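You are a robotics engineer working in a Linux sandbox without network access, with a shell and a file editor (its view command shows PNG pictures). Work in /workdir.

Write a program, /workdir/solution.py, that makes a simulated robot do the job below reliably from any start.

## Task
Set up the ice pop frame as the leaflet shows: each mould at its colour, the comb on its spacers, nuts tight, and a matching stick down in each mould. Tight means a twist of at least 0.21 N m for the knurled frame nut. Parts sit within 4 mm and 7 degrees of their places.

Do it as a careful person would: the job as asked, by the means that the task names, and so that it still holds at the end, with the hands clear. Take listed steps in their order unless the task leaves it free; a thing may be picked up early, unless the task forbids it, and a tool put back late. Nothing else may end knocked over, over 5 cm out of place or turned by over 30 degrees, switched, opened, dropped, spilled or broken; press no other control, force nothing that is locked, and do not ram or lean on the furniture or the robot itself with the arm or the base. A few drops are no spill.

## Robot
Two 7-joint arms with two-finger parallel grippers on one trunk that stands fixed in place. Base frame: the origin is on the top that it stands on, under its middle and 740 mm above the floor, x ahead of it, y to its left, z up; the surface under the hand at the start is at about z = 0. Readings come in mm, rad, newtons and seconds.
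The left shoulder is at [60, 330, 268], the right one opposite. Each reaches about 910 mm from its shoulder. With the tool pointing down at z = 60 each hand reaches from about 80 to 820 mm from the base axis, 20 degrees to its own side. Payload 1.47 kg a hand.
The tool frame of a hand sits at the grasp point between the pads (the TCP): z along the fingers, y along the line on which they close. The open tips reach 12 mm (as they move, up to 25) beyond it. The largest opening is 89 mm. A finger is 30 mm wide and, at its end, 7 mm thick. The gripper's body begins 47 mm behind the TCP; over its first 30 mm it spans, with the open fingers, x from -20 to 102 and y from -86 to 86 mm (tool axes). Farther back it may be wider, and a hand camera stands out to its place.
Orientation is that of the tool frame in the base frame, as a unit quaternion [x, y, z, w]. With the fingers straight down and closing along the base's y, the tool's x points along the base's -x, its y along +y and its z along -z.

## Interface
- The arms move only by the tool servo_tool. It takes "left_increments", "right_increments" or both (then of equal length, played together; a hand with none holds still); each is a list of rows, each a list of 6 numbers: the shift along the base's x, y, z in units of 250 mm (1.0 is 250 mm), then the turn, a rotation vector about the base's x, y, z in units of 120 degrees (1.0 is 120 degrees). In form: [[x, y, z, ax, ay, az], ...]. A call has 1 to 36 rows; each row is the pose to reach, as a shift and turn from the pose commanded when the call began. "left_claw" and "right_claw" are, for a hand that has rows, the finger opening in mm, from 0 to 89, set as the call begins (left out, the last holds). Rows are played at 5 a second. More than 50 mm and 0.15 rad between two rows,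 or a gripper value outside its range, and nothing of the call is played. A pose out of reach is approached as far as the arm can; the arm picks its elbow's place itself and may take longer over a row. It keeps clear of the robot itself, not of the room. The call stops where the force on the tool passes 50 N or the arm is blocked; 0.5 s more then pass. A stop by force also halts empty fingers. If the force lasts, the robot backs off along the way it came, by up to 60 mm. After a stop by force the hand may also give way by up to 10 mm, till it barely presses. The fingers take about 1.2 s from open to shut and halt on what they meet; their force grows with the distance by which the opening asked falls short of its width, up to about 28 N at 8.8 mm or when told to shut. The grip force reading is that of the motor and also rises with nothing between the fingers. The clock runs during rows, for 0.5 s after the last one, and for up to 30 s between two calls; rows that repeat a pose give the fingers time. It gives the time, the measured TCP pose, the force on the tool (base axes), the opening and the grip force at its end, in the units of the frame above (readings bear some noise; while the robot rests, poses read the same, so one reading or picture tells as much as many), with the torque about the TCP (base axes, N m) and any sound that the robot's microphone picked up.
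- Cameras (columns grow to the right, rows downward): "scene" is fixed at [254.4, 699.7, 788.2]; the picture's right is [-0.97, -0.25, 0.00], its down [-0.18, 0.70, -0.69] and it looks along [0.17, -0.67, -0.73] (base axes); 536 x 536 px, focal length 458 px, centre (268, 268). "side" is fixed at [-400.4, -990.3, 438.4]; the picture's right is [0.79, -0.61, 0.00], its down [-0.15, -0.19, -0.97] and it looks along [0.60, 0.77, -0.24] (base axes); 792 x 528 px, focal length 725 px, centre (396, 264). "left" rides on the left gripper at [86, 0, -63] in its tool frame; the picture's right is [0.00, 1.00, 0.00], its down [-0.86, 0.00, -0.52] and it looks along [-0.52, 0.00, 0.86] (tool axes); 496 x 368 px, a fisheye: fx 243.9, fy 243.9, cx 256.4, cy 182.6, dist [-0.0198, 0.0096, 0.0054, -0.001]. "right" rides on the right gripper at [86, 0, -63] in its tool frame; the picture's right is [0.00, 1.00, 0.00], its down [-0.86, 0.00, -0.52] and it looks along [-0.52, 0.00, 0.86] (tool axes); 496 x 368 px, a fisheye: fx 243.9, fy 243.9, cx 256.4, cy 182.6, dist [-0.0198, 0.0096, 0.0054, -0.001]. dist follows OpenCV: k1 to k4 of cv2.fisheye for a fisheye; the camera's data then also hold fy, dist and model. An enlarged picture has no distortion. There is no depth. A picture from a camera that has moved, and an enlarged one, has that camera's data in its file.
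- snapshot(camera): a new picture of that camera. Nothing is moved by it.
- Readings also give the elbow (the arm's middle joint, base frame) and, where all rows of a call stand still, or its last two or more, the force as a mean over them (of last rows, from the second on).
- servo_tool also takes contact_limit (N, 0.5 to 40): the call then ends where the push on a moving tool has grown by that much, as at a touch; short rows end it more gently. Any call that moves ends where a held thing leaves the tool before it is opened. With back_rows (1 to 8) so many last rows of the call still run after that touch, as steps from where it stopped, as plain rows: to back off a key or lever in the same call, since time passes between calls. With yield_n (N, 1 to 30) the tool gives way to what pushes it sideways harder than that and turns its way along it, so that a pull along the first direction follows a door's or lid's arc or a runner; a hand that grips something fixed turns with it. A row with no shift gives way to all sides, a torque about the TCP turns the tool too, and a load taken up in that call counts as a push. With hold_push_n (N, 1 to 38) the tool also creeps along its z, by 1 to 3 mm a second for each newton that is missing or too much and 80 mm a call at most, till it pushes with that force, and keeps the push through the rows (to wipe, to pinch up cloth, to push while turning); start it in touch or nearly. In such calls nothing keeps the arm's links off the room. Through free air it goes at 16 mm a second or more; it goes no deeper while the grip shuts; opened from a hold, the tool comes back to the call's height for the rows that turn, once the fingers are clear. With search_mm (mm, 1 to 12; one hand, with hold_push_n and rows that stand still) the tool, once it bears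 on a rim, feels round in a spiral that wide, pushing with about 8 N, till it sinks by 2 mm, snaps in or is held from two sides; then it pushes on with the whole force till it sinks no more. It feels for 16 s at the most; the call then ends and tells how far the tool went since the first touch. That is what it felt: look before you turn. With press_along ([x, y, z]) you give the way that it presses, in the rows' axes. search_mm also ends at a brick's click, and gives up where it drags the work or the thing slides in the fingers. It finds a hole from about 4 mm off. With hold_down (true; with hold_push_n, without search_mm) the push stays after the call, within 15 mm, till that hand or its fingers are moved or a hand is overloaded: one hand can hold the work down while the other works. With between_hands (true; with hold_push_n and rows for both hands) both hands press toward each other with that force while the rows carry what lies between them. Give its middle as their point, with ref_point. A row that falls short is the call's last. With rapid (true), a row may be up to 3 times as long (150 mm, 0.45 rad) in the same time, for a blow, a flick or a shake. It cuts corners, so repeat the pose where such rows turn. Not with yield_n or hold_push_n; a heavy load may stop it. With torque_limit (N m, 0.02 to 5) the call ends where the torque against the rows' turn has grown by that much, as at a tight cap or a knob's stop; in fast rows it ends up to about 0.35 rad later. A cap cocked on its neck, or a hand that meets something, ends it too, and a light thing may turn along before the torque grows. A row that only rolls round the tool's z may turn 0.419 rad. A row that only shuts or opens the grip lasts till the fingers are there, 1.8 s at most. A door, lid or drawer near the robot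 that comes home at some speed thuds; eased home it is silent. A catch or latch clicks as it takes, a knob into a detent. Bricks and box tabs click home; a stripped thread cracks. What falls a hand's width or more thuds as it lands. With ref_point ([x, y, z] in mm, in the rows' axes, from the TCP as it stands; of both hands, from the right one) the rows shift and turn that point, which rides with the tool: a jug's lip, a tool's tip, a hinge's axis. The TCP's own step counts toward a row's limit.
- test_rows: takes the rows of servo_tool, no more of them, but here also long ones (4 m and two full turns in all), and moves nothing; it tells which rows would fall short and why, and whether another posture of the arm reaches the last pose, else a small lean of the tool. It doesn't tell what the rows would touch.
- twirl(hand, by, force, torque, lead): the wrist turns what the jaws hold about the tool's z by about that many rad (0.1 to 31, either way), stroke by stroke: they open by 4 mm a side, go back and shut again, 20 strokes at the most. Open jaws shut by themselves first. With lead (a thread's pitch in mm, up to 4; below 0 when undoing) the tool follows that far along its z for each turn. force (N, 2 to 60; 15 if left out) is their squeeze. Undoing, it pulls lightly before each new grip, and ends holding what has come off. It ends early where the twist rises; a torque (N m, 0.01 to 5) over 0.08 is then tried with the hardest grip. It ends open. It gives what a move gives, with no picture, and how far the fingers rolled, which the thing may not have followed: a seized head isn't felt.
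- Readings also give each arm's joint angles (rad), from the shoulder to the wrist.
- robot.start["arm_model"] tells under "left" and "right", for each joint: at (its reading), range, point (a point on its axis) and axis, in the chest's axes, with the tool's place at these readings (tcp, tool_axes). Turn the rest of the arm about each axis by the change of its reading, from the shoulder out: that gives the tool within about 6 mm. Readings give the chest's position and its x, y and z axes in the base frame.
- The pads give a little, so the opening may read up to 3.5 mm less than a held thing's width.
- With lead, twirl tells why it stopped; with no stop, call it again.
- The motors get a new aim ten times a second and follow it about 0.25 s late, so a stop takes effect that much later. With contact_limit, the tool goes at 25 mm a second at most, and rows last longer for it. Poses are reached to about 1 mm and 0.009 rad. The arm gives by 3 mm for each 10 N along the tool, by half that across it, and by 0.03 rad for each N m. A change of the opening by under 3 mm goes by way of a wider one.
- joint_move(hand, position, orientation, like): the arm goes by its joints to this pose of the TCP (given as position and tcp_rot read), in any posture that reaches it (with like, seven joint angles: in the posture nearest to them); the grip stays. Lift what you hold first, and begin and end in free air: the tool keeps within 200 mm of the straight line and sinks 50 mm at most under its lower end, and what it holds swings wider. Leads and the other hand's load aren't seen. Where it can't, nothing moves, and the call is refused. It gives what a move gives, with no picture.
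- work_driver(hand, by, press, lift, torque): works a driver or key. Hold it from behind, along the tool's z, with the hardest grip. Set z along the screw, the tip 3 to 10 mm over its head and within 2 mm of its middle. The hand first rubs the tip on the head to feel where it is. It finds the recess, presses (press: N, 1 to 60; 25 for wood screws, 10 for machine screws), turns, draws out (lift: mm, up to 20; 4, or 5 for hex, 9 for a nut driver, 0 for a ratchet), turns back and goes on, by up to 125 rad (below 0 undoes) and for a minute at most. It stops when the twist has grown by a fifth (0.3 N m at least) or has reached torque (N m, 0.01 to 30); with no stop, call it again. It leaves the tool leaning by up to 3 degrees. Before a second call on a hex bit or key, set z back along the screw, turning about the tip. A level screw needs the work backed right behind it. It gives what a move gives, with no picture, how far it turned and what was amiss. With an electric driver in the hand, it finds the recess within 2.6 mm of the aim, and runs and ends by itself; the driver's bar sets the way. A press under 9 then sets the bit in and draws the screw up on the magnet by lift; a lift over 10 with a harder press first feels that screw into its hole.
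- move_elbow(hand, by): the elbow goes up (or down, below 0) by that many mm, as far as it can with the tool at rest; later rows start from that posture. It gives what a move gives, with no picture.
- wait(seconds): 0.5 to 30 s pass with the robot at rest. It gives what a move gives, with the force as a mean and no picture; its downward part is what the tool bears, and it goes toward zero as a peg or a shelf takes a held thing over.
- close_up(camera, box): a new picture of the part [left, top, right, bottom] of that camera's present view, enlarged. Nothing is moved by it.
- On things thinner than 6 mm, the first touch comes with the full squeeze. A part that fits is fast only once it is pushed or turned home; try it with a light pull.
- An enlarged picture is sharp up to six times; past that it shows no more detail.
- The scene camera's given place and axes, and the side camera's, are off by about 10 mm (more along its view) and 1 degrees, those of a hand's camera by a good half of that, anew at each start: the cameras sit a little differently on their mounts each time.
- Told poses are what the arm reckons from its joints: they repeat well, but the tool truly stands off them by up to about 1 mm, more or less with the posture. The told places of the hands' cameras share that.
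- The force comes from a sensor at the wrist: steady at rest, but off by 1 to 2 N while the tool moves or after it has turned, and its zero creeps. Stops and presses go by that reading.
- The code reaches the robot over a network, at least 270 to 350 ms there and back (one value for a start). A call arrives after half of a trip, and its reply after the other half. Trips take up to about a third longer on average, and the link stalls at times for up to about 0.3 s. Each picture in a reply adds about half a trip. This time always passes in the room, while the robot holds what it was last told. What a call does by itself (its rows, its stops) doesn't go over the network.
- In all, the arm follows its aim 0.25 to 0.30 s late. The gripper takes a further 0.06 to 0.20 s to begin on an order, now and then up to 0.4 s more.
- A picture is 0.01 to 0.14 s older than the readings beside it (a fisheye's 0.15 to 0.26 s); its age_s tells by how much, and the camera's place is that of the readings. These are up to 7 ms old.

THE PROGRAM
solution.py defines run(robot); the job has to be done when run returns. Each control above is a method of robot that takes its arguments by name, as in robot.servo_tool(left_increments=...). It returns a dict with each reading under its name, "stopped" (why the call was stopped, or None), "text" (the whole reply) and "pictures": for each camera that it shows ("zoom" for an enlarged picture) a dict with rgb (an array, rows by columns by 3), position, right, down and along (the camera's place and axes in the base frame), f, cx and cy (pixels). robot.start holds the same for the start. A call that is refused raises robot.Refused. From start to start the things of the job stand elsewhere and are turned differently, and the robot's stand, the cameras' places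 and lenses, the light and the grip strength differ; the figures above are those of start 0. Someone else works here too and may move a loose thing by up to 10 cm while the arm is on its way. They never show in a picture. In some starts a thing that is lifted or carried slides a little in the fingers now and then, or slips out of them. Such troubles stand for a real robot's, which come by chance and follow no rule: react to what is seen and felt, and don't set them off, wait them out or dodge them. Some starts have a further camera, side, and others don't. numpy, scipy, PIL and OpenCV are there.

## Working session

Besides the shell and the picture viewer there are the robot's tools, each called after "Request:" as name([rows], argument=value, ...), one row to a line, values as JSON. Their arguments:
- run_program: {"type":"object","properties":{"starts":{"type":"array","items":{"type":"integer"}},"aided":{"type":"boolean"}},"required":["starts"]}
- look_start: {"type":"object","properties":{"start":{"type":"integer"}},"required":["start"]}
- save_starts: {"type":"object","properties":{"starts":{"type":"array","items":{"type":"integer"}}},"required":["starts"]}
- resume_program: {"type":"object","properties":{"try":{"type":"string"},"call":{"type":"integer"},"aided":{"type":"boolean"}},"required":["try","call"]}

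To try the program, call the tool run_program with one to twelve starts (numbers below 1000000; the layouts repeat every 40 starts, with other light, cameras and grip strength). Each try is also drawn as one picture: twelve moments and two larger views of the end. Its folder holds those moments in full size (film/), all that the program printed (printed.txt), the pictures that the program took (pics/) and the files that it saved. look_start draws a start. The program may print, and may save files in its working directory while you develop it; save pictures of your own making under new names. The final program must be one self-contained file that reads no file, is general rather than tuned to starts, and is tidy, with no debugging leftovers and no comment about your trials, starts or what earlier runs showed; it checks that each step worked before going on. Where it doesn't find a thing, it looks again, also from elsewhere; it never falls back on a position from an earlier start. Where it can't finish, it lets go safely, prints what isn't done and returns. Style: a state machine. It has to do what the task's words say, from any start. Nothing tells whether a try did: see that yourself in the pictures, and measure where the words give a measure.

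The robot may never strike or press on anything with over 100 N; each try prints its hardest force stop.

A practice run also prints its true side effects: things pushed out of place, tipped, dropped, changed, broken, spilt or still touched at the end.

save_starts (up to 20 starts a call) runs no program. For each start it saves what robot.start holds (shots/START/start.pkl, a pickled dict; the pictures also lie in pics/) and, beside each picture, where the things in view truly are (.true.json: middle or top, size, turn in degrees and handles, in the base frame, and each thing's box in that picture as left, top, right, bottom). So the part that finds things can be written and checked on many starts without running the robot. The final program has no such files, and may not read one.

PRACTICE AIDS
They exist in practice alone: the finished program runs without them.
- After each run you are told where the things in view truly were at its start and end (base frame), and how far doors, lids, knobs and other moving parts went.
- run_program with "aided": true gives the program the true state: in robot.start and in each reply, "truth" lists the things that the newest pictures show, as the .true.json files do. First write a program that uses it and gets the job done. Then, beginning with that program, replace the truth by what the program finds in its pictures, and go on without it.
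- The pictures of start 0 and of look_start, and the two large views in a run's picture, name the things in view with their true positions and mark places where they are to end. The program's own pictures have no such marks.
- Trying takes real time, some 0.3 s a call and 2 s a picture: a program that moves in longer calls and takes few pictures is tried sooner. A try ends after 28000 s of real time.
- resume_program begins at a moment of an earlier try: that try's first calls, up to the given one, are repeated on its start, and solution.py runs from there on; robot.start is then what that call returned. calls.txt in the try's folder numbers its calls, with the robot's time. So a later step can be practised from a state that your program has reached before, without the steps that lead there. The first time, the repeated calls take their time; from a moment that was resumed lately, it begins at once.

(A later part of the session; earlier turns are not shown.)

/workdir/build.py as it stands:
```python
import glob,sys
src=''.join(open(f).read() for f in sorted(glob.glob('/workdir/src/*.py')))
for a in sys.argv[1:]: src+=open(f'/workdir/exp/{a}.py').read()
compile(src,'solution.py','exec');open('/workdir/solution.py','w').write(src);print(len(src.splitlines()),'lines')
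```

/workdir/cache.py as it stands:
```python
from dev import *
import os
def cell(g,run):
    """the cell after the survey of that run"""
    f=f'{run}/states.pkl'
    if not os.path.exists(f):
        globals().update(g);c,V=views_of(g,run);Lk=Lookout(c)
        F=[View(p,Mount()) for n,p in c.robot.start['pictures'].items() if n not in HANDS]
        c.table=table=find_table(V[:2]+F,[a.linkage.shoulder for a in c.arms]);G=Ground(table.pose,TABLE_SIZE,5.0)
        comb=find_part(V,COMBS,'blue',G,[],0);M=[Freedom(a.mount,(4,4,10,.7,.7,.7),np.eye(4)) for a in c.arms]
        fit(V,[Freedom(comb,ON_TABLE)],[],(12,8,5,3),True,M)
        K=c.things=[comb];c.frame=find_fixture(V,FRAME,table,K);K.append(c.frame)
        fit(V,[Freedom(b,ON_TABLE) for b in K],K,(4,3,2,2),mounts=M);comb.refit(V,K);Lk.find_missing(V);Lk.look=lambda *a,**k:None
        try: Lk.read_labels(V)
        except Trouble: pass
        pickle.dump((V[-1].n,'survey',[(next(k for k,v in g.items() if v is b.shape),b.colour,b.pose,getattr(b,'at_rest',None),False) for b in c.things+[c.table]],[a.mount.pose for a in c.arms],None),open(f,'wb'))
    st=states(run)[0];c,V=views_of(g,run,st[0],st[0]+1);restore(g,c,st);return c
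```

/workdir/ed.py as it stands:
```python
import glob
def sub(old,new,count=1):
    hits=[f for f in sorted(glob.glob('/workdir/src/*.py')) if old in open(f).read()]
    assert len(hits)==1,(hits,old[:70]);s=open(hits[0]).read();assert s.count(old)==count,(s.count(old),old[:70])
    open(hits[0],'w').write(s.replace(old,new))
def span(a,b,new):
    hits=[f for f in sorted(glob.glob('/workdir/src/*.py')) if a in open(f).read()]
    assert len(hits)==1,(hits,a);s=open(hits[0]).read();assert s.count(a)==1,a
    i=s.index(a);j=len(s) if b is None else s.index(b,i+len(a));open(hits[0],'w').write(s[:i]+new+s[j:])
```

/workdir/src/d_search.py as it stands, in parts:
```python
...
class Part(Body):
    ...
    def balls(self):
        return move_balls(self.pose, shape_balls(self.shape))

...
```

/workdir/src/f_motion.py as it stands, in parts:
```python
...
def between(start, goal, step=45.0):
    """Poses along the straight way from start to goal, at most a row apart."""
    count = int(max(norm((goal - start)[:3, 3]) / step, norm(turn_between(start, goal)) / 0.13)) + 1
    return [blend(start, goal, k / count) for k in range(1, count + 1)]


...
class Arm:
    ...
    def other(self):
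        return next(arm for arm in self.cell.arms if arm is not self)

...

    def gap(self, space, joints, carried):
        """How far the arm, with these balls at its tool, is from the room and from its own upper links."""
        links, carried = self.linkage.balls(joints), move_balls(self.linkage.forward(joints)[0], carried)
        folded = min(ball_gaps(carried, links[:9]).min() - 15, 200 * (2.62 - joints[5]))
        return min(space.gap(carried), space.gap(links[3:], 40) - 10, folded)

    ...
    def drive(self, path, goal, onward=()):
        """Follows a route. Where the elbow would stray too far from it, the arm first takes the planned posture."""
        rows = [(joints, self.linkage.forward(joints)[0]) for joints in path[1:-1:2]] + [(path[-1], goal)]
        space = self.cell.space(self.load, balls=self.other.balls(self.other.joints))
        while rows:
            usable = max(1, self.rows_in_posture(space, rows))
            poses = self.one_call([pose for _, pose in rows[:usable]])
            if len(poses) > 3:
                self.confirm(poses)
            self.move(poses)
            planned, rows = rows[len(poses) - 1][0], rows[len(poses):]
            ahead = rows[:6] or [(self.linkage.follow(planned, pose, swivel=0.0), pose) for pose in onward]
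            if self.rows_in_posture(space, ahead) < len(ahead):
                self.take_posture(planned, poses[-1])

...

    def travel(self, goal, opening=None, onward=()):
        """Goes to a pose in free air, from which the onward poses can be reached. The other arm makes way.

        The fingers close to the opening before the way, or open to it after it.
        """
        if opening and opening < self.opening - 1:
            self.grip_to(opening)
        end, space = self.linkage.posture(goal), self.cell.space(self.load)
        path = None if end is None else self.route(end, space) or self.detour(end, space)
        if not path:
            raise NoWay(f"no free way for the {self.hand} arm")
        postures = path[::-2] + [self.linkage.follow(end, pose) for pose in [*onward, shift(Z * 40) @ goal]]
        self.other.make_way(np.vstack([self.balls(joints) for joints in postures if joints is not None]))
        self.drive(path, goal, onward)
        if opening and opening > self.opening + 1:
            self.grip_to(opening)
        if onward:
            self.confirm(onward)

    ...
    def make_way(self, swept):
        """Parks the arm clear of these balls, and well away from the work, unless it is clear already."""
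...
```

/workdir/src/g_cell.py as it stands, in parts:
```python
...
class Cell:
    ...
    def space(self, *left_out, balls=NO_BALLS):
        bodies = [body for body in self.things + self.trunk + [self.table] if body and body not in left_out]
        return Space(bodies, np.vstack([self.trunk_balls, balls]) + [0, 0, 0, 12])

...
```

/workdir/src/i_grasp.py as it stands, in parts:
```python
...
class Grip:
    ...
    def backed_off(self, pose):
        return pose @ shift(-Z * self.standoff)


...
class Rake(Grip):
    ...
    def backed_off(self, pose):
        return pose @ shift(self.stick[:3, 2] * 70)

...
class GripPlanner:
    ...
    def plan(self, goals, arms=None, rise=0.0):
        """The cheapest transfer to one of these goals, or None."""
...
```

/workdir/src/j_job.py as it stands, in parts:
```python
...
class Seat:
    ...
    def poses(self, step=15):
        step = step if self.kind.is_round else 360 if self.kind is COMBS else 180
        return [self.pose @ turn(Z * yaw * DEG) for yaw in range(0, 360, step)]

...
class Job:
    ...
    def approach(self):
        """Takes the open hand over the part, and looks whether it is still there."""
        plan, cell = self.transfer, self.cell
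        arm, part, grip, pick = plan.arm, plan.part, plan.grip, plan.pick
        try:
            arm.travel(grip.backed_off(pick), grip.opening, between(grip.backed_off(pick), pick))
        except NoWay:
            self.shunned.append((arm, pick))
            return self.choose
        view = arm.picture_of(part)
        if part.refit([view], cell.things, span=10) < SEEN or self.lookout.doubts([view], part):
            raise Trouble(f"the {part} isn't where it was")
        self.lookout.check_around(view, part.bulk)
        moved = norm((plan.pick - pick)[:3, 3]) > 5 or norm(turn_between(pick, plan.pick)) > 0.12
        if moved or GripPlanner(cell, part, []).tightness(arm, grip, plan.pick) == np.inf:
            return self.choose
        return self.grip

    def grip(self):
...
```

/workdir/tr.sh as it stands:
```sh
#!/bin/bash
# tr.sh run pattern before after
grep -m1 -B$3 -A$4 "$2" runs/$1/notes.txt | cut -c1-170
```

```bash
cd /workdir && cat > e1.py <<'E'
from ed import *
sub('''        space = self.cell.space(self.load, balls=self.other.balls(self.other.joints))
''','''        space = self.shared_space()
''',2)
sub('''    def gap(self, space, joints, carried):''','''    def shared_space(self):
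        """The room, with the other arm in it as it stands."""
        return self.cell.space(self.load, balls=self.other.balls(self.other.joints) + [0, 0, 0, 10])

    def gap(self, space, joints, carried):''')
sub('''    def travel(self, goal, opening=None, onward=()):
        """Goes to a pose in free air, from which the onward poses can be reached. The other arm makes way.

        The fingers close to the opening before the way, or open to it after it.
        """''','''    def travel(self, goal, opening=None, onward=(), later=()):
        """Goes to a pose in free air, from which the onward poses can be reached.

        The other arm makes way for these and for the later poses. The fingers close to the opening before the
        way, or open to it after it.
        """''')
sub('''        self.other.make_way(np.vstack(''','''        postures += map(self.linkage.posture, later)
        self.other.make_way(np.vstack(''')
sub('''            arm.travel(grip.backed_off(pick), grip.opening, between(grip.backed_off(pick), pick))''',
'''            arm.travel(over, grip.opening, between(over, pick), between(over, grip.backed_off(plan.goal @ grip.in_part)))''')
sub('''        arm, part, grip, pick = plan.arm, plan.part, plan.grip, plan.pick
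''','''        arm, part, grip, pick = plan.arm, plan.part, plan.grip, plan.pick
        over = grip.backed_off(pick)
''')
E
python3 e1.py; python3 build.py logtail trace; cat d22.py | head -40
```

```text
2500 lines
from cache import *
import time,sys
g=load();globals().update(g)
for run in sys.argv[1:]:
    c=cell(g,run);print(run);seats=c.seats=seats_for(c,'orange pink green orange green pink'.split())
    for k in range(30):
        todo=[s for s in seats if not s.done]
        if not todo: break
        todo=[s for s in todo if (s.kind,s.colour)==(todo[0].kind,todo[0].colour)]
        parts=[p for p in c.parts(todo[0].kind,todo[0].colour) if not p.seat or p.seat in todo];t=time.time()
        try: tr=next_transfer(c,parts,todo,[])
        except Trouble as e: print('   FAIL',e);break
        if tr.errand: e=tr.errand;print('    RAKE',tr.arm.hand,tr.grip.width,tr.grip.pitch,e.part,np.int32((e.goal-e.part.pose)[:2,3]),tilt_of(e.part.pose@e.grip.in_part@e.grip.stick)/DEG,e.cost,time.time()-t);e.part.pose=e.goal;continue
        p=tr.part
        if not tr.seat or tr.cost>22 or time.time()-t>6: print('   ',p,np.int32(p.middle),'twirl' if p.seat else 'direct' if tr.seat else 'staged','%s w%d/%d p%d r%d cost %.1f lean %.0f -> %s t%.0f'%(tr.arm.hand,tr.grip.width,tr.grip.opening,tr.grip.pitch,tr.grip.roll,tr.cost,180-tilt_of(p.pose@tr.grip.in_part)/DEG,np.int32(tr.goal[:3,3]),tilt_of(tr.goal)/DEG),'%.1fs'%(time.time()-t))
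        if p.seat: p.seat.tight=True
        p.pose=tr.goal;p.at_rest=p.set_aside=True
        if tr.seat: tr.seat.take(p)
```

```bash
cd /workdir && python3 - <<'E'
from ed import *
sub('''between(over, grip.backed_off(plan.goal @ grip.in_part)))''','''[grip.backed_off(plan.goal @ grip.in_part)])''')
E
python3 build.py logtail trace; ./tr.sh 039_start236 "carry the pink mould slipped" 0 22 | grep -v "frame True\|refit\|load\|grip\|lower"
```

```text
2500 lines
101   185 TROUBLE carry the pink mould slipped out of the fingers
130   234   recover cpu 6.0
139   247 == pink mould (767.6 423.6 0.0|0.0 0.0 -90.3) left w56/70 p10 r0 cost 7.3 -> pink mould at -72 mm cpu 0.1
156   276 stopped servo_tool stopped in row 19 (left hand): the force on the tool changed by as much as was asked; the commanded pose now lies on the row's line, as far a
159   279 TROUBLE choose no pink mould is in sight
169   293   recover cpu 1.3
178   306 == pink mould (512.8 371.6 23.7|-46.5 -4.0 -135.2) left w32/39 p20 r10 cost 32.1 -> pink mould at +120 mm cpu 0.5
```

Request:
run_program(starts=[244,248,250,251,252,253,260,265,266,267,269,289])

```text
start 244: the program ran to its end; ended at 1015 s after 426 calls; force stops 0; side effects: none; picture: runs/040_start244/film.png
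truly, at the start (base frame, mm): ice pop frame middle [351.0, -19.0, 65.0], turned -95.0 degrees; orange pop mould middle [604.0, 225.0, 42.0], turned -30.0 degrees; pink pop mould middle [317.0, 225.0, 50.0], turned -90.0 degrees; green pop mould middle [281.0, 414.0, 42.0], turned -55.0 degrees; orange pop mould middle [317.0, 285.0, 50.0], turned -90.0 degrees; green pop mould middle [507.0, 199.0, 42.0], turned 71.0 degrees; pink pop mould middle [388.0, 451.0, 42.0], turned -31.0 degrees; orange pop stick middle [322.0, -400.0, 62.0], turned -101.0 degrees; pink pop stick middle [390.0, -365.0, 62.0], turned -101.0 degrees; green pop stick middle [380.0, -412.0, 62.0], turned -101.0 degrees; orange pop stick middle [399.0, -318.0, 62.0], turned -101.0 degrees; green pop stick middle [340.0, -306.0, 62.0], turned -101.0 degrees; pink pop stick middle [331.0, -353.0, 62.0], turned -101.0 degrees; stick comb middle [214.0, -14.0, 6.0], turned -102.0 degrees; spacer middle [118.0, 157.0, 11.0], turned -55.0 degrees; spacer middle [73.0, -175.0, 11.0], turned -171.0 degrees
truly, at the end (base frame, mm): ice pop frame middle [351.0, -19.0, 65.0], turned -95.0 degrees; orange pop mould middle [350.0, -43.0, 52.0], turned -94.0 degrees; pink pop mould middle [343.0, -139.0, 52.0], turned -95.0 degrees; green pop mould middle [355.0, 5.0, 52.0], turned -95.0 degrees; orange pop mould middle [362.0, 101.0, 52.0], turned -95.0 degrees; green pop mould middle [347.0, -91.0, 52.0], turned 85.0 degrees; pink pop mould middle [358.0, 52.0, 52.0], turned -95.0 degrees; orange pop stick middle [350.0, -42.0, 96.0], turned -95.0 degrees; pink pop stick middle [343.0, -138.0, 96.0], turned -94.0 degrees; green pop stick middle [347.0, -90.0, 96.0], turned -95.0 degrees; orange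 pop stick middle [362.0, 101.0, 96.0], turned -95.0 degrees; green pop stick middle [354.0, 5.0, 96.0], turned -95.0 degrees; pink pop stick middle [358.0, 53.0, 96.0], turned -95.0 degrees; stick comb middle [352.0, -19.0, 108.0], turned -95.0 degrees; spacer middle [367.0, 151.0, 91.0], turned -91.0 degrees; spacer middle [339.0, -188.0, 91.0], turned -125.0 degrees
The frame is set up.
t 1013.9 calls 426

start 248: the program ran to its end; ended at 1328 s after 710 calls; force stops 0; side effects: none; picture: runs/040_start248/film.png
truly, at the start (base frame, mm): ice pop frame middle [324.0, -23.0, 65.0], turned -78.0 degrees; orange pop mould middle [555.0, 270.0, 42.0], turned -113.0 degrees; pink pop mould middle [317.0, 225.0, 50.0], turned -90.0 degrees; green pop mould middle [378.0, 453.0, 42.0], turned -47.0 degrees; orange pop mould middle [317.0, 285.0, 50.0], turned -90.0 degrees; green pop mould middle [403.0, 225.0, 50.0], turned -90.0 degrees; pink pop mould middle [562.0, 361.0, 42.0], turned 13.0 degrees; orange pop stick middle [297.0, -401.0, 62.0], turned -116.0 degrees; pink pop stick middle [372.0, -384.0, 62.0], turned -116.0 degrees; green pop stick middle [351.0, -427.0, 62.0], turned -116.0 degrees; orange pop stick middle [393.0, -341.0, 62.0], turned -116.0 degrees; green pop stick middle [339.0, -314.0, 62.0], turned -116.0 degrees; pink pop stick middle [318.0, -358.0, 62.0], turned -116.0 degrees; stick comb middle [151.0, 49.0, 6.0], turned -84.0 degrees; spacer middle [220.0, 223.0, 11.0], turned -50.0 degrees; spacer middle [200.0, -306.0, 11.0], turned 135.0 degrees
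truly, at the end (base frame, mm): ice pop frame middle [324.0, -23.0, 65.0], turned -78.0 degrees; orange pop mould middle [622.0, 203.0, 28.0], turned -135.0 degrees; pink pop mould middle [317.0, 225.0, 50.0], turned -90.0 degrees; green pop mould middle [378.0, 453.0, 42.0], turned -47.0 degrees; orange pop mould middle [299.0, 95.0, 52.0], turned -78.0 degrees; green pop mould middle [403.0, 225.0, 50.0], turned -90.0 degrees; pink pop mould middle [562.0, 361.0, 42.0], turned 13.0 degrees; orange pop stick middle [297.0, -401.0, 62.0], turned -116.0 degrees; pink pop stick middle [372.0, -384.0, 62.0], turned -116.0 degrees; green pop stick middle [351.0, -427.0, 62.0], turned -116.0 degrees; orange pop stick middle [393.0, -341.0, 62.0], turned -116.0 degrees; green pop stick middle [339.0, -314.0, 62.0], turned -116.0 degrees; pink pop stick middle [318.0, -358.0, 62.0], turned -116.0 degrees; stick comb middle [151.0, 49.0, 6.0], turned -84.0 degrees; spacer middle [220.0, 223.0, 11.0], turned -50.0 degrees; spacer middle [200.0, -306.0, 11.0], turned 135.0 degrees
Trouble in 'carry': the orange mould slipped out of the fingers
Trouble in 'choose': the orange mould can't be gripped as it seems to lie
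Trouble in 'choose': the orange mould can't be gripped as it seems to lie
Trouble in 'choose': no orange mould is in sight
Not done: orange mould at +24 mm, pink mould at -72 mm, pink mould at +120 mm, green mould at -24 mm
t 1327.1 calls 710

start 250: the program ran to its end; ended at 1421 s after 839 calls; force stops 0; side effects: none; picture: runs/040_start250/film.png
truly, at the start (base frame, mm): ice pop frame middle [327.0, -20.0, 65.0], turned -96.0 degrees; orange pop mould middle [355.0, 429.0, 13.0], turned 104.0 degrees; pink pop mould middle [317.0, 225.0, 50.0], turned -90.0 degrees; green pop mould middle [263.0, 460.0, 13.0], turned -83.0 degrees; orange pop mould middle [317.0, 285.0, 50.0], turned -90.0 degrees; green pop mould middle [403.0, 225.0, 50.0], turned -90.0 degrees; pink pop mould middle [415.0, 484.0, 42.0], turned -136.0 degrees; orange pop stick middle [333.0, -385.0, 62.0], turned -103.0 degrees; pink pop stick middle [403.0, -353.0, 62.0], turned -103.0 degrees; green pop stick middle [392.0, -399.0, 62.0], turned -103.0 degrees; orange pop stick middle [414.0, -306.0, 62.0], turned -103.0 degrees; green pop stick middle [356.0, -292.0, 62.0], turned -103.0 degrees; pink pop stick middle [345.0, -339.0, 62.0], turned -103.0 degrees; stick comb middle [114.0, -71.0, 6.0], turned 86.0 degrees; spacer middle [232.0, 272.0, 11.0], turned -172.0 degrees; spacer middle [183.0, -183.0, 11.0], turned -39.0 degrees
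truly, at the end (base frame, mm): ice pop frame middle [327.0, -20.0, 65.0], turned -96.0 degrees; orange pop mould middle [340.0, 100.0, 52.0], turned -96.0 degrees; pink pop mould middle [316.0, -139.0, 52.0], turned -96.0 degrees; green pop mould middle [330.0, 4.0, 52.0], turned -96.0 degrees; orange pop mould middle [325.0, -45.0, 52.0], turned -96.0 degrees; green pop mould middle [321.0, -92.0, 52.0], turned -96.0 degrees; pink pop mould middle [335.0, 52.0, 52.0], turned -96.0 degrees; orange pop stick middle [333.0, -385.0, 62.0], turned -103.0 degrees; pink pop stick middle [403.0, -353.0, 62.0], turned -103.0 degrees; green pop stick middle [392.0, -399.0, 62.0], turned -103.0 degrees; orange pop stick middle [414.0, -306.0, 62.0], turned -103.0 degrees; green pop stick middle [356.0, -292.0, 62.0], turned -103.0 degrees; pink pop stick middle [345.0, -339.0, 62.0], turned -103.0 degrees; stick comb middle [328.0, -21.0, 108.0], turned -96.0 degrees; spacer middle [345.0, 149.0, 91.0], turned 165.0 degrees; spacer middle [310.0, -189.0, 91.0], turned -56.0 degrees
Trouble in 'check': the blue comb isn't where it was put
Trouble in 'choose': no white spacer is in sight
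Trouble in 'choose': no white spacer is in sight
Trouble in 'choose': no white spacer is in sight
Not done: white spacer at +170 mm, yellow nut at -170 mm, yellow nut at +170 mm, orange stick at -12
t 1421.0 calls 839

start 251: the program ran to its end; ended at 1031 s after 439 calls; force stops 0; side effects: none; picture: runs/040_start251/film.png
truly, at the start (base frame, mm): ice pop frame middle [348.0, 64.0, 65.0], turned -90.0 degrees; orange pop mould middle [415.0, 393.0, 50.0], turned -73.0 degrees; pink pop mould middle [351.0, 311.0, 50.0], turned -73.0 degrees; green pop mould middle [315.0, 425.0, 50.0], turned -73.0 degrees; orange pop mould middle [333.0, 368.0, 50.0], turned -73.0 degrees; green pop mould middle [466.0, 160.0, 42.0], turned 177.0 degrees; pink pop mould middle [397.0, 451.0, 50.0], turned -73.0 degrees; orange pop stick middle [321.0, -318.0, 62.0], turned -95.0 degrees; pink pop stick middle [385.0, -276.0, 62.0], turned -95.0 degrees; green pop stick middle [381.0, -324.0, 62.0], turned -95.0 degrees; orange pop stick middle [389.0, -228.0, 62.0], turned -95.0 degrees; green pop stick middle [330.0, -223.0, 62.0], turned -95.0 degrees; pink pop stick middle [325.0, -271.0, 62.0], turned -95.0 degrees; stick comb middle [254.0, 59.0, 6.0], turned -91.0 degrees; spacer middle [235.0, 275.0, 11.0], turned -177.0 degrees; spacer middle [188.0, -154.0, 11.0], turned -73.0 degrees
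truly, at the end (base frame, mm): ice pop frame middle [348.0, 64.0, 65.0], turned -90.0 degrees; orange pop mould middle [350.0, 183.0, 52.0], turned -90.0 degrees; pink pop mould middle [350.0, -57.0, 52.0], turned -90.0 degrees; green pop mould middle [350.0, 87.0, 52.0], turned -90.0 degrees; orange pop mould middle [350.0, 39.0, 52.0], turned -90.0 degrees; green pop mould middle [350.0, -9.0, 52.0], turned 90.0 degrees; pink pop mould middle [350.0, 135.0, 52.0], turned -90.0 degrees; orange pop stick middle [350.0, 39.0, 96.0], turned -90.0 degrees; pink pop stick middle [350.0, -56.0, 96.0], turned -90.0 degrees; green pop stick middle [351.0, -8.0, 96.0], turned -90.0 degrees; orange pop stick middle [351.0, 183.0, 96.0], turned -90.0 degrees; green pop stick middle [351.0, 87.0, 96.0], turned -90.0 degrees; pink pop stick middle [351.0, 135.0, 96.0], turned -90.0 degrees; stick comb middle [350.0, 63.0, 108.0], turned -90.0 degrees; spacer middle [350.0, 234.0, 91.0], turned 169.0 degrees; spacer middle [349.0, -107.0, 91.0], turned -42.0 degrees
The frame is set up.
t 1030.5 calls 439

start 252: the program ran to its end; ended at 1062 s after 474 calls; force stops 0; side effects: none; picture: runs/040_start252/film.png
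truly, at the start (base frame, mm): ice pop frame middle [378.0, -40.0, 65.0], turned -90.0 degrees; orange pop mould middle [572.0, 181.0, 42.0], turned 126.0 degrees; pink pop mould middle [306.0, 169.0, 44.0], turned 145.0 degrees; green pop mould middle [341.0, 428.0, 13.0], turned 50.0 degrees; orange pop mould middle [303.0, 284.0, 50.0], turned -92.0 degrees; green pop mould middle [473.0, 170.0, 42.0], turned 132.0 degrees; pink pop mould middle [483.0, 337.0, 42.0], turned 25.0 degrees; orange pop stick middle [349.0, -376.0, 62.0], turned -97.0 degrees; pink pop stick middle [415.0, -335.0, 62.0], turned -97.0 degrees; green pop stick middle [409.0, -383.0, 62.0], turned -97.0 degrees; orange pop stick middle [421.0, -288.0, 62.0], turned -97.0 degrees; green pop stick middle [361.0, -280.0, 62.0], turned -97.0 degrees; pink pop stick middle [355.0, -328.0, 62.0], turned -97.0 degrees; stick comb middle [260.0, -36.0, 6.0], turned -90.0 degrees; spacer middle [106.0, 51.0, 11.0], turned 14.0 degrees; spacer middle [107.0, -231.0, 11.0], turned 87.0 degrees
truly, at the end (base frame, mm): ice pop frame middle [378.0, -40.0, 65.0], turned -90.0 degrees; orange pop mould middle [379.0, -64.0, 52.0], turned 90.0 degrees; pink pop mould middle [380.0, -160.0, 52.0], turned 90.0 degrees; green pop mould middle [379.0, -16.0, 52.0], turned -90.0 degrees; orange pop mould middle [378.0, 80.0, 52.0], turned -90.0 degrees; green pop mould middle [379.0, -112.0, 52.0], turned 90.0 degrees; pink pop mould middle [379.0, 32.0, 52.0], turned 90.0 degrees; orange pop stick middle [379.0, -65.0, 96.0], turned -90.0 degrees; pink pop stick middle [380.0, -160.0, 96.0], turned -90.0 degrees; green pop stick middle [380.0, -112.0, 96.0], turned -90.0 degrees; orange pop stick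 middle [379.0, 80.0, 96.0], turned -90.0 degrees; green pop stick middle [380.0, -16.0, 96.0], turned -90.0 degrees; pink pop stick middle [379.0, 32.0, 96.0], turned -90.0 degrees; stick comb middle [379.0, -40.0, 108.0], turned -90.0 degrees; spacer middle [378.0, 130.0, 91.0], turned 23.0 degrees; spacer middle [379.0, -211.0, 91.0], turned 117.0 degrees
Trouble in 'approach': something has changed around [260. -35.   6.]
The frame is set up.
t 1061.0 calls 474

start 253: the program ran to its end; ended at 1005 s after 433 calls; force stops 0; side effects: none; picture: runs/040_start253/film.png
truly, at the start (base frame, mm): ice pop frame middle [365.0, 163.0, 65.0], turned -86.0 degrees; orange pop mould middle [523.0, 480.0, 42.0], turned -134.0 degrees; pink pop mould middle [317.0, 425.0, 50.0], turned -90.0 degrees; green pop mould middle [317.0, 545.0, 50.0], turned -90.0 degrees; orange pop mould middle [317.0, 485.0, 50.0], turned -90.0 degrees; green pop mould middle [386.0, 396.0, 50.0], turned -87.0 degrees; pink pop mould middle [571.0, 578.0, 42.0], turned 23.0 degrees; orange pop stick middle [431.0, -210.0, 62.0], turned -57.0 degrees; pink pop stick middle [456.0, -138.0, 62.0], turned -57.0 degrees; green pop stick middle [481.0, -178.0, 62.0], turned -57.0 degrees; orange pop stick middle [430.0, -97.0, 62.0], turned -57.0 degrees; green pop stick middle [379.0, -129.0, 62.0], turned -57.0 degrees; pink pop stick middle [405.0, -170.0, 62.0], turned -57.0 degrees; stick comb middle [237.0, 135.0, 6.0], turned -87.0 degrees; spacer middle [173.0, 279.0, 11.0], turned -104.0 degrees; spacer middle [118.0, -34.0, 11.0], turned -103.0 degrees
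truly, at the end (base frame, mm): ice pop frame middle [365.0, 163.0, 65.0], turned -85.0 degrees; orange pop mould middle [368.0, 139.0, 52.0], turned -85.0 degrees; pink pop mould middle [375.0, 44.0, 52.0], turned -85.0 degrees; green pop mould middle [364.0, 187.0, 52.0], turned -85.0 degrees; orange pop mould middle [356.0, 282.0, 52.0], turned -85.0 degrees; green pop mould middle [372.0, 91.0, 52.0], turned -85.0 degrees; pink pop mould middle [359.0, 235.0, 52.0], turned 95.0 degrees; orange pop stick middle [367.0, 140.0, 96.0], turned -85.0 degrees; pink pop stick middle [359.0, 235.0, 96.0], turned -86.0 degrees; green pop stick middle [371.0, 92.0, 96.0], turned -85.0 degrees; orange pop stick middle [356.0, 283.0, 96.0], turned -85.0 degrees; green pop stick middle [363.0, 187.0, 96.0], turned -85.0 degrees; pink pop stick middle [375.0, 44.0, 96.0], turned -86.0 degrees; stick comb middle [365.0, 164.0, 108.0], turned -85.0 degrees; spacer middle [352.0, 333.0, 91.0], turned -130.0 degrees; spacer middle [379.0, -6.0, 91.0], turned -61.0 degrees
The frame is set up.
t 1004.4 calls 433

start 260: the program ran to its end; ended at 1095 s after 458 calls; force stops 0; side effects: none; picture: runs/040_start260/film.png
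truly, at the start (base frame, mm): ice pop frame middle [392.0, 84.0, 65.0], turned -84.0 degrees; orange pop mould middle [403.0, 385.0, 50.0], turned -90.0 degrees; pink pop mould middle [317.0, 325.0, 50.0], turned -90.0 degrees; green pop mould middle [255.0, 557.0, 42.0], turned -5.0 degrees; orange pop mould middle [317.0, 385.0, 50.0], turned -90.0 degrees; green pop mould middle [533.0, 286.0, 42.0], turned 50.0 degrees; pink pop mould middle [416.0, 536.0, 42.0], turned -83.0 degrees; orange pop stick middle [220.0, -295.0, 62.0], turned -91.0 degrees; pink pop stick middle [281.0, -248.0, 62.0], turned -91.0 degrees; green pop stick middle [280.0, -296.0, 62.0], turned -91.0 degrees; orange pop stick middle [282.0, -200.0, 62.0], turned -91.0 degrees; green pop stick middle [222.0, -199.0, 62.0], turned -91.0 degrees; pink pop stick middle [221.0, -247.0, 62.0], turned -91.0 degrees; stick comb middle [257.0, 36.0, 6.0], turned -79.0 degrees; spacer middle [168.0, 223.0, 11.0], turned 4.0 degrees; spacer middle [158.0, -74.0, 11.0], turned 82.0 degrees
truly, at the end (base frame, mm): ice pop frame middle [392.0, 84.0, 65.0], turned -84.0 degrees; orange pop mould middle [395.0, 60.0, 52.0], turned -84.0 degrees; pink pop mould middle [405.0, -36.0, 52.0], turned -84.0 degrees; green pop mould middle [390.0, 109.0, 52.0], turned 96.0 degrees; orange pop mould middle [380.0, 203.0, 52.0], turned -84.0 degrees; green pop mould middle [400.0, 12.0, 52.0], turned 96.0 degrees; pink pop mould middle [385.0, 155.0, 52.0], turned -84.0 degrees; orange pop stick middle [395.0, 61.0, 96.0], turned -84.0 degrees; pink pop stick middle [405.0, -34.0, 96.0], turned -85.0 degrees; green pop stick middle [400.0, 14.0, 96.0], turned -85.0 degrees; orange pop stick middle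 [381.0, 204.0, 96.0], turned -84.0 degrees; green pop stick middle [390.0, 108.0, 96.0], turned -84.0 degrees; pink pop stick middle [385.0, 157.0, 96.0], turned -84.0 degrees; stick comb middle [393.0, 85.0, 108.0], turned -84.0 degrees; spacer middle [376.0, 253.0, 91.0], turned -39.0 degrees; spacer middle [409.0, -86.0, 91.0], turned 81.0 degrees
The frame is set up.
t 1094.0 calls 458

start 265: the program ran to its end; ended at 1037 s after 429 calls; force stops 0; side effects: none; picture: runs/040_start265/film.png
truly, at the start (base frame, mm): ice pop frame middle [391.0, 133.0, 65.0], turned -144.0 degrees; orange pop mould middle [644.0, 323.0, 50.0], turned -143.0 degrees; pink pop mould middle [544.0, 355.0, 50.0], turned -143.0 degrees; green pop mould middle [627.0, 589.0, 42.0], turned 165.0 degrees; orange pop mould middle [592.0, 391.0, 50.0], turned -143.0 degrees; green pop mould middle [596.0, 286.0, 50.0], turned -143.0 degrees; pink pop mould middle [743.0, 449.0, 42.0], turned -138.0 degrees; orange pop stick middle [135.0, -156.0, 62.0], turned -121.0 degrees; pink pop stick middle [211.0, -146.0, 62.0], turned -121.0 degrees; green pop stick middle [186.0, -187.0, 62.0], turned -121.0 degrees; orange pop stick middle [236.0, -105.0, 62.0], turned -121.0 degrees; green pop stick middle [185.0, -74.0, 62.0], turned -121.0 degrees; pink pop stick middle [160.0, -115.0, 62.0], turned -121.0 degrees; stick comb middle [285.0, 235.0, 6.0], turned 53.0 degrees; spacer middle [314.0, 426.0, 11.0], turned 173.0 degrees; spacer middle [103.0, 176.0, 11.0], turned -136.0 degrees
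truly, at the end (base frame, mm): ice pop frame middle [390.0, 134.0, 65.0], turned -144.0 degrees; orange pop mould middle [488.0, 205.0, 52.0], turned -144.0 degrees; pink pop mould middle [294.0, 62.0, 52.0], turned -144.0 degrees; green pop mould middle [411.0, 148.0, 52.0], turned -144.0 degrees; orange pop mould middle [372.0, 119.0, 52.0], turned -143.0 degrees; green pop mould middle [334.0, 91.0, 52.0], turned -144.0 degrees; pink pop mould middle [449.0, 176.0, 52.0], turned -143.0 degrees; orange pop stick middle [371.0, 120.0, 96.0], turned -144.0 degrees; pink pop stick middle [449.0, 176.0, 96.0], turned -144.0 degrees; green pop stick middle [333.0, 91.0, 96.0], turned -144.0 degrees; orange pop stick middle [487.0, 204.0, 96.0], turned -144.0 degrees; green pop stick middle [410.0, 148.0, 96.0], turned -144.0 degrees; pink pop stick middle [294.0, 63.0, 96.0], turned -144.0 degrees; stick comb middle [390.0, 133.0, 108.0], turned -144.0 degrees; spacer middle [528.0, 234.0, 91.0], turned -166.0 degrees; spacer middle [254.0, 33.0, 91.0], turned -171.0 degrees
The frame is set up.
t 1035.8 calls 429

start 266: the program ran to its end; ended at 1024 s after 420 calls; force stops 0; side effects: none; picture: runs/040_start266/film.png
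truly, at the start (base frame, mm): ice pop frame middle [335.0, -33.0, 65.0], turned -90.0 degrees; orange pop mould middle [427.0, 312.0, 50.0], turned 89.0 degrees; pink pop mould middle [317.0, 225.0, 50.0], turned -90.0 degrees; green pop mould middle [317.0, 345.0, 50.0], turned -90.0 degrees; orange pop mould middle [317.0, 285.0, 50.0], turned -90.0 degrees; green pop mould middle [517.0, 218.0, 42.0], turned 95.0 degrees; pink pop mould middle [353.0, 477.0, 42.0], turned 156.0 degrees; orange pop stick middle [402.0, -392.0, 62.0], turned -85.0 degrees; pink pop stick middle [458.0, -339.0, 62.0], turned -85.0 degrees; green pop stick middle [462.0, -387.0, 62.0], turned -85.0 degrees; orange pop stick middle [454.0, -291.0, 62.0], turned -85.0 degrees; green pop stick middle [394.0, -296.0, 62.0], turned -85.0 degrees; pink pop stick middle [398.0, -344.0, 62.0], turned -85.0 degrees; stick comb middle [205.0, -10.0, 6.0], turned -86.0 degrees; spacer middle [184.0, 222.0, 11.0], turned -153.0 degrees; spacer middle [337.0, -325.0, 11.0], turned 73.0 degrees
truly, at the end (base frame, mm): ice pop frame middle [334.0, -33.0, 65.0], turned -90.0 degrees; orange pop mould middle [335.0, 86.0, 52.0], turned 90.0 degrees; pink pop mould middle [336.0, -154.0, 52.0], turned -90.0 degrees; green pop mould middle [336.0, -10.0, 52.0], turned -90.0 degrees; orange pop mould middle [336.0, -58.0, 52.0], turned -90.0 degrees; green pop mould middle [337.0, -106.0, 52.0], turned 90.0 degrees; pink pop mould middle [336.0, 38.0, 52.0], turned 90.0 degrees; orange pop stick middle [337.0, -56.0, 96.0], turned -89.0 degrees; pink pop stick middle [335.0, 40.0, 96.0], turned -89.0 degrees; green pop stick middle [337.0, -104.0, 96.0], turned -89.0 degrees; orange pop stick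 middle [335.0, 87.0, 96.0], turned -89.0 degrees; green pop stick middle [336.0, -8.0, 96.0], turned -89.0 degrees; pink pop stick middle [338.0, -153.0, 96.0], turned -89.0 degrees; stick comb middle [336.0, -33.0, 108.0], turned -89.0 degrees; spacer middle [334.0, 137.0, 91.0], turned -127.0 degrees; spacer middle [337.0, -203.0, 91.0], turned 54.0 degrees
The frame is set up.
t 1023.6 calls 420

start 267: the program ran to its end; ended at 1187 s after 518 calls; force stops 0; side effects: none; picture: runs/040_start267/film.png
truly, at the start (base frame, mm): ice pop frame middle [304.0, -38.0, 65.0], turned -96.0 degrees; orange pop mould middle [353.0, 285.0, 50.0], turned -90.0 degrees; pink pop mould middle [267.0, 225.0, 50.0], turned -90.0 degrees; green pop mould middle [226.0, 439.0, 42.0], turned 92.0 degrees; orange pop mould middle [182.0, 273.0, 13.0], turned 12.0 degrees; green pop mould middle [353.0, 225.0, 50.0], turned -90.0 degrees; pink pop mould middle [432.0, 276.0, 42.0], turned -151.0 degrees; orange pop stick middle [324.0, -434.0, 62.0], turned -65.0 degrees; pink pop stick middle [359.0, -365.0, 62.0], turned -65.0 degrees; green pop stick middle [379.0, -409.0, 62.0], turned -65.0 degrees; orange pop stick middle [339.0, -322.0, 62.0], turned -65.0 degrees; green pop stick middle [284.0, -347.0, 62.0], turned -65.0 degrees; pink pop stick middle [304.0, -390.0, 62.0], turned -65.0 degrees; stick comb middle [164.0, -23.0, 6.0], turned -98.0 degrees; spacer middle [28.0, 128.0, 11.0], turned 100.0 degrees; spacer middle [67.0, -230.0, 11.0], turned -161.0 degrees
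truly, at the end (base frame, mm): ice pop frame middle [304.0, -38.0, 65.0], turned -96.0 degrees; orange pop mould middle [317.0, 82.0, 52.0], turned -96.0 degrees; pink pop mould middle [293.0, -157.0, 52.0], turned -96.0 degrees; green pop mould middle [308.0, -14.0, 52.0], turned 84.0 degrees; orange pop mould middle [302.0, -61.0, 52.0], turned 84.0 degrees; green pop mould middle [298.0, -110.0, 52.0], turned -96.0 degrees; pink pop mould middle [313.0, 35.0, 52.0], turned -96.0 degrees; orange pop stick middle [303.0, -62.0, 96.0], turned -96.0 degrees; pink pop stick middle [313.0, 33.0, 96.0], turned -96.0 degrees; green pop stick middle [298.0, -110.0, 96.0], turned -96.0 degrees; orange pop stick middle [319.0, 81.0, 96.0], turned -96.0 degrees; green pop stick middle [308.0, -14.0, 96.0], turned -96.0 degrees; pink pop stick middle [293.0, -157.0, 96.0], turned -96.0 degrees; stick comb middle [306.0, -38.0, 108.0], turned -96.0 degrees; spacer middle [323.0, 132.0, 91.0], turned 117.0 degrees; spacer middle [287.0, -206.0, 91.0], turned -149.0 degrees
Trouble in 'lift': the pink mould slipped out of the fingers
Trouble in 'lift': the yellow nut slipped out of the fingers
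The frame is set up.
t 1186.3 calls 518

start 269: the program ran to its end; ended at 972 s after 416 calls; force stops 0; side effects: none; picture: runs/040_start269/film.png
truly, at the start (base frame, mm): ice pop frame middle [398.0, 178.0, 65.0], turned -87.0 degrees; orange pop mould middle [543.0, 430.0, 42.0], turned -46.0 degrees; pink pop mould middle [304.0, 416.0, 50.0], turned -91.0 degrees; green pop mould middle [313.0, 605.0, 42.0], turned 98.0 degrees; orange pop mould middle [304.0, 476.0, 50.0], turned -91.0 degrees; green pop mould middle [390.0, 415.0, 50.0], turned -91.0 degrees; pink pop mould middle [458.0, 638.0, 42.0], turned 31.0 degrees; orange pop stick middle [384.0, -207.0, 62.0], turned -100.0 degrees; pink pop stick middle [451.0, -170.0, 62.0], turned -100.0 degrees; green pop stick middle [443.0, -218.0, 62.0], turned -100.0 degrees; orange pop stick middle [459.0, -123.0, 62.0], turned -100.0 degrees; green pop stick middle [400.0, -113.0, 62.0], turned -100.0 degrees; pink pop stick middle [392.0, -160.0, 62.0], turned -100.0 degrees; stick comb middle [292.0, 68.0, 6.0], turned -92.0 degrees; spacer middle [218.0, 488.0, 11.0], turned -68.0 degrees; spacer middle [204.0, 5.0, 11.0], turned -165.0 degrees
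truly, at the end (base frame, mm): ice pop frame middle [397.0, 178.0, 65.0], turned -87.0 degrees; orange pop mould middle [400.0, 153.0, 52.0], turned -87.0 degrees; pink pop mould middle [404.0, 57.0, 52.0], turned -87.0 degrees; green pop mould middle [397.0, 202.0, 52.0], turned 93.0 degrees; orange pop mould middle [393.0, 297.0, 52.0], turned -87.0 degrees; green pop mould middle [402.0, 106.0, 52.0], turned -88.0 degrees; pink pop mould middle [395.0, 250.0, 52.0], turned 93.0 degrees; orange pop stick middle [400.0, 154.0, 96.0], turned -88.0 degrees; pink pop stick middle [404.0, 58.0, 96.0], turned -87.0 degrees; green pop stick middle [401.0, 107.0, 96.0], turned -88.0 degrees; orange pop stick middle [392.0, 299.0, 96.0], turned -88.0 degrees; green pop stick middle [397.0, 202.0, 96.0], turned -88.0 degrees; pink pop stick middle [395.0, 251.0, 96.0], turned -87.0 degrees; stick comb middle [398.0, 178.0, 108.0], turned -87.0 degrees; spacer middle [391.0, 348.0, 91.0], turned -119.0 degrees; spacer middle [406.0, 8.0, 91.0], turned -130.0 degrees
The frame is set up.
t 971.4 calls 416

start 289: the program ran to its end; ended at 1118 s after 477 calls; force stops 0; side effects: none; picture: runs/040_start289/film.png
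truly, at the start (base frame, mm): ice pop frame middle [395.0, 35.0, 65.0], turned -83.0 degrees; orange pop mould middle [403.0, 335.0, 50.0], turned -90.0 degrees; pink pop mould middle [201.0, 223.0, 13.0], turned 13.0 degrees; green pop mould middle [317.0, 395.0, 50.0], turned -90.0 degrees; orange pop mould middle [317.0, 335.0, 50.0], turned -90.0 degrees; green pop mould middle [403.0, 275.0, 50.0], turned -90.0 degrees; pink pop mould middle [503.0, 372.0, 42.0], turned 34.0 degrees; orange pop stick middle [356.0, -347.0, 62.0], turned -115.0 degrees; pink pop stick middle [431.0, -330.0, 62.0], turned -115.0 degrees; green pop stick middle [410.0, -373.0, 62.0], turned -115.0 degrees; orange pop stick middle [451.0, -286.0, 62.0], turned -115.0 degrees; green pop stick middle [397.0, -261.0, 62.0], turned -115.0 degrees; pink pop stick middle [377.0, -304.0, 62.0], turned -115.0 degrees; stick comb middle [231.0, 11.0, 6.0], turned -93.0 degrees; spacer middle [47.0, 159.0, 11.0], turned -70.0 degrees; spacer middle [87.0, -52.0, 11.0], turned 87.0 degrees
truly, at the end (base frame, mm): ice pop frame middle [395.0, 35.0, 65.0], turned -83.0 degrees; orange pop mould middle [399.0, 11.0, 52.0], turned -83.0 degrees; pink pop mould middle [411.0, -83.0, 52.0], turned 97.0 degrees; green pop mould middle [393.0, 59.0, 52.0], turned -83.0 degrees; orange pop mould middle [381.0, 154.0, 52.0], turned -83.0 degrees; green pop mould middle [405.0, -36.0, 52.0], turned -83.0 degrees; pink pop mould middle [387.0, 106.0, 52.0], turned 97.0 degrees; orange pop stick middle [399.0, 11.0, 96.0], turned -82.0 degrees; pink pop stick middle [412.0, -84.0, 96.0], turned -83.0 degrees; green pop stick middle [406.0, -36.0, 96.0], turned -83.0 degrees; orange pop stick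 middle [381.0, 154.0, 96.0], turned -83.0 degrees; green pop stick middle [393.0, 59.0, 96.0], turned -83.0 degrees; pink pop stick middle [387.0, 106.0, 96.0], turned -83.0 degrees; stick comb middle [396.0, 35.0, 108.0], turned -83.0 degrees; spacer middle [375.0, 204.0, 91.0], turned -131.0 degrees; spacer middle [417.0, -133.0, 91.0], turned 124.0 degrees
Trouble in 'lift': the pink mould slipped out of the fingers
The frame is set up.
t 1116.9 calls 477
```

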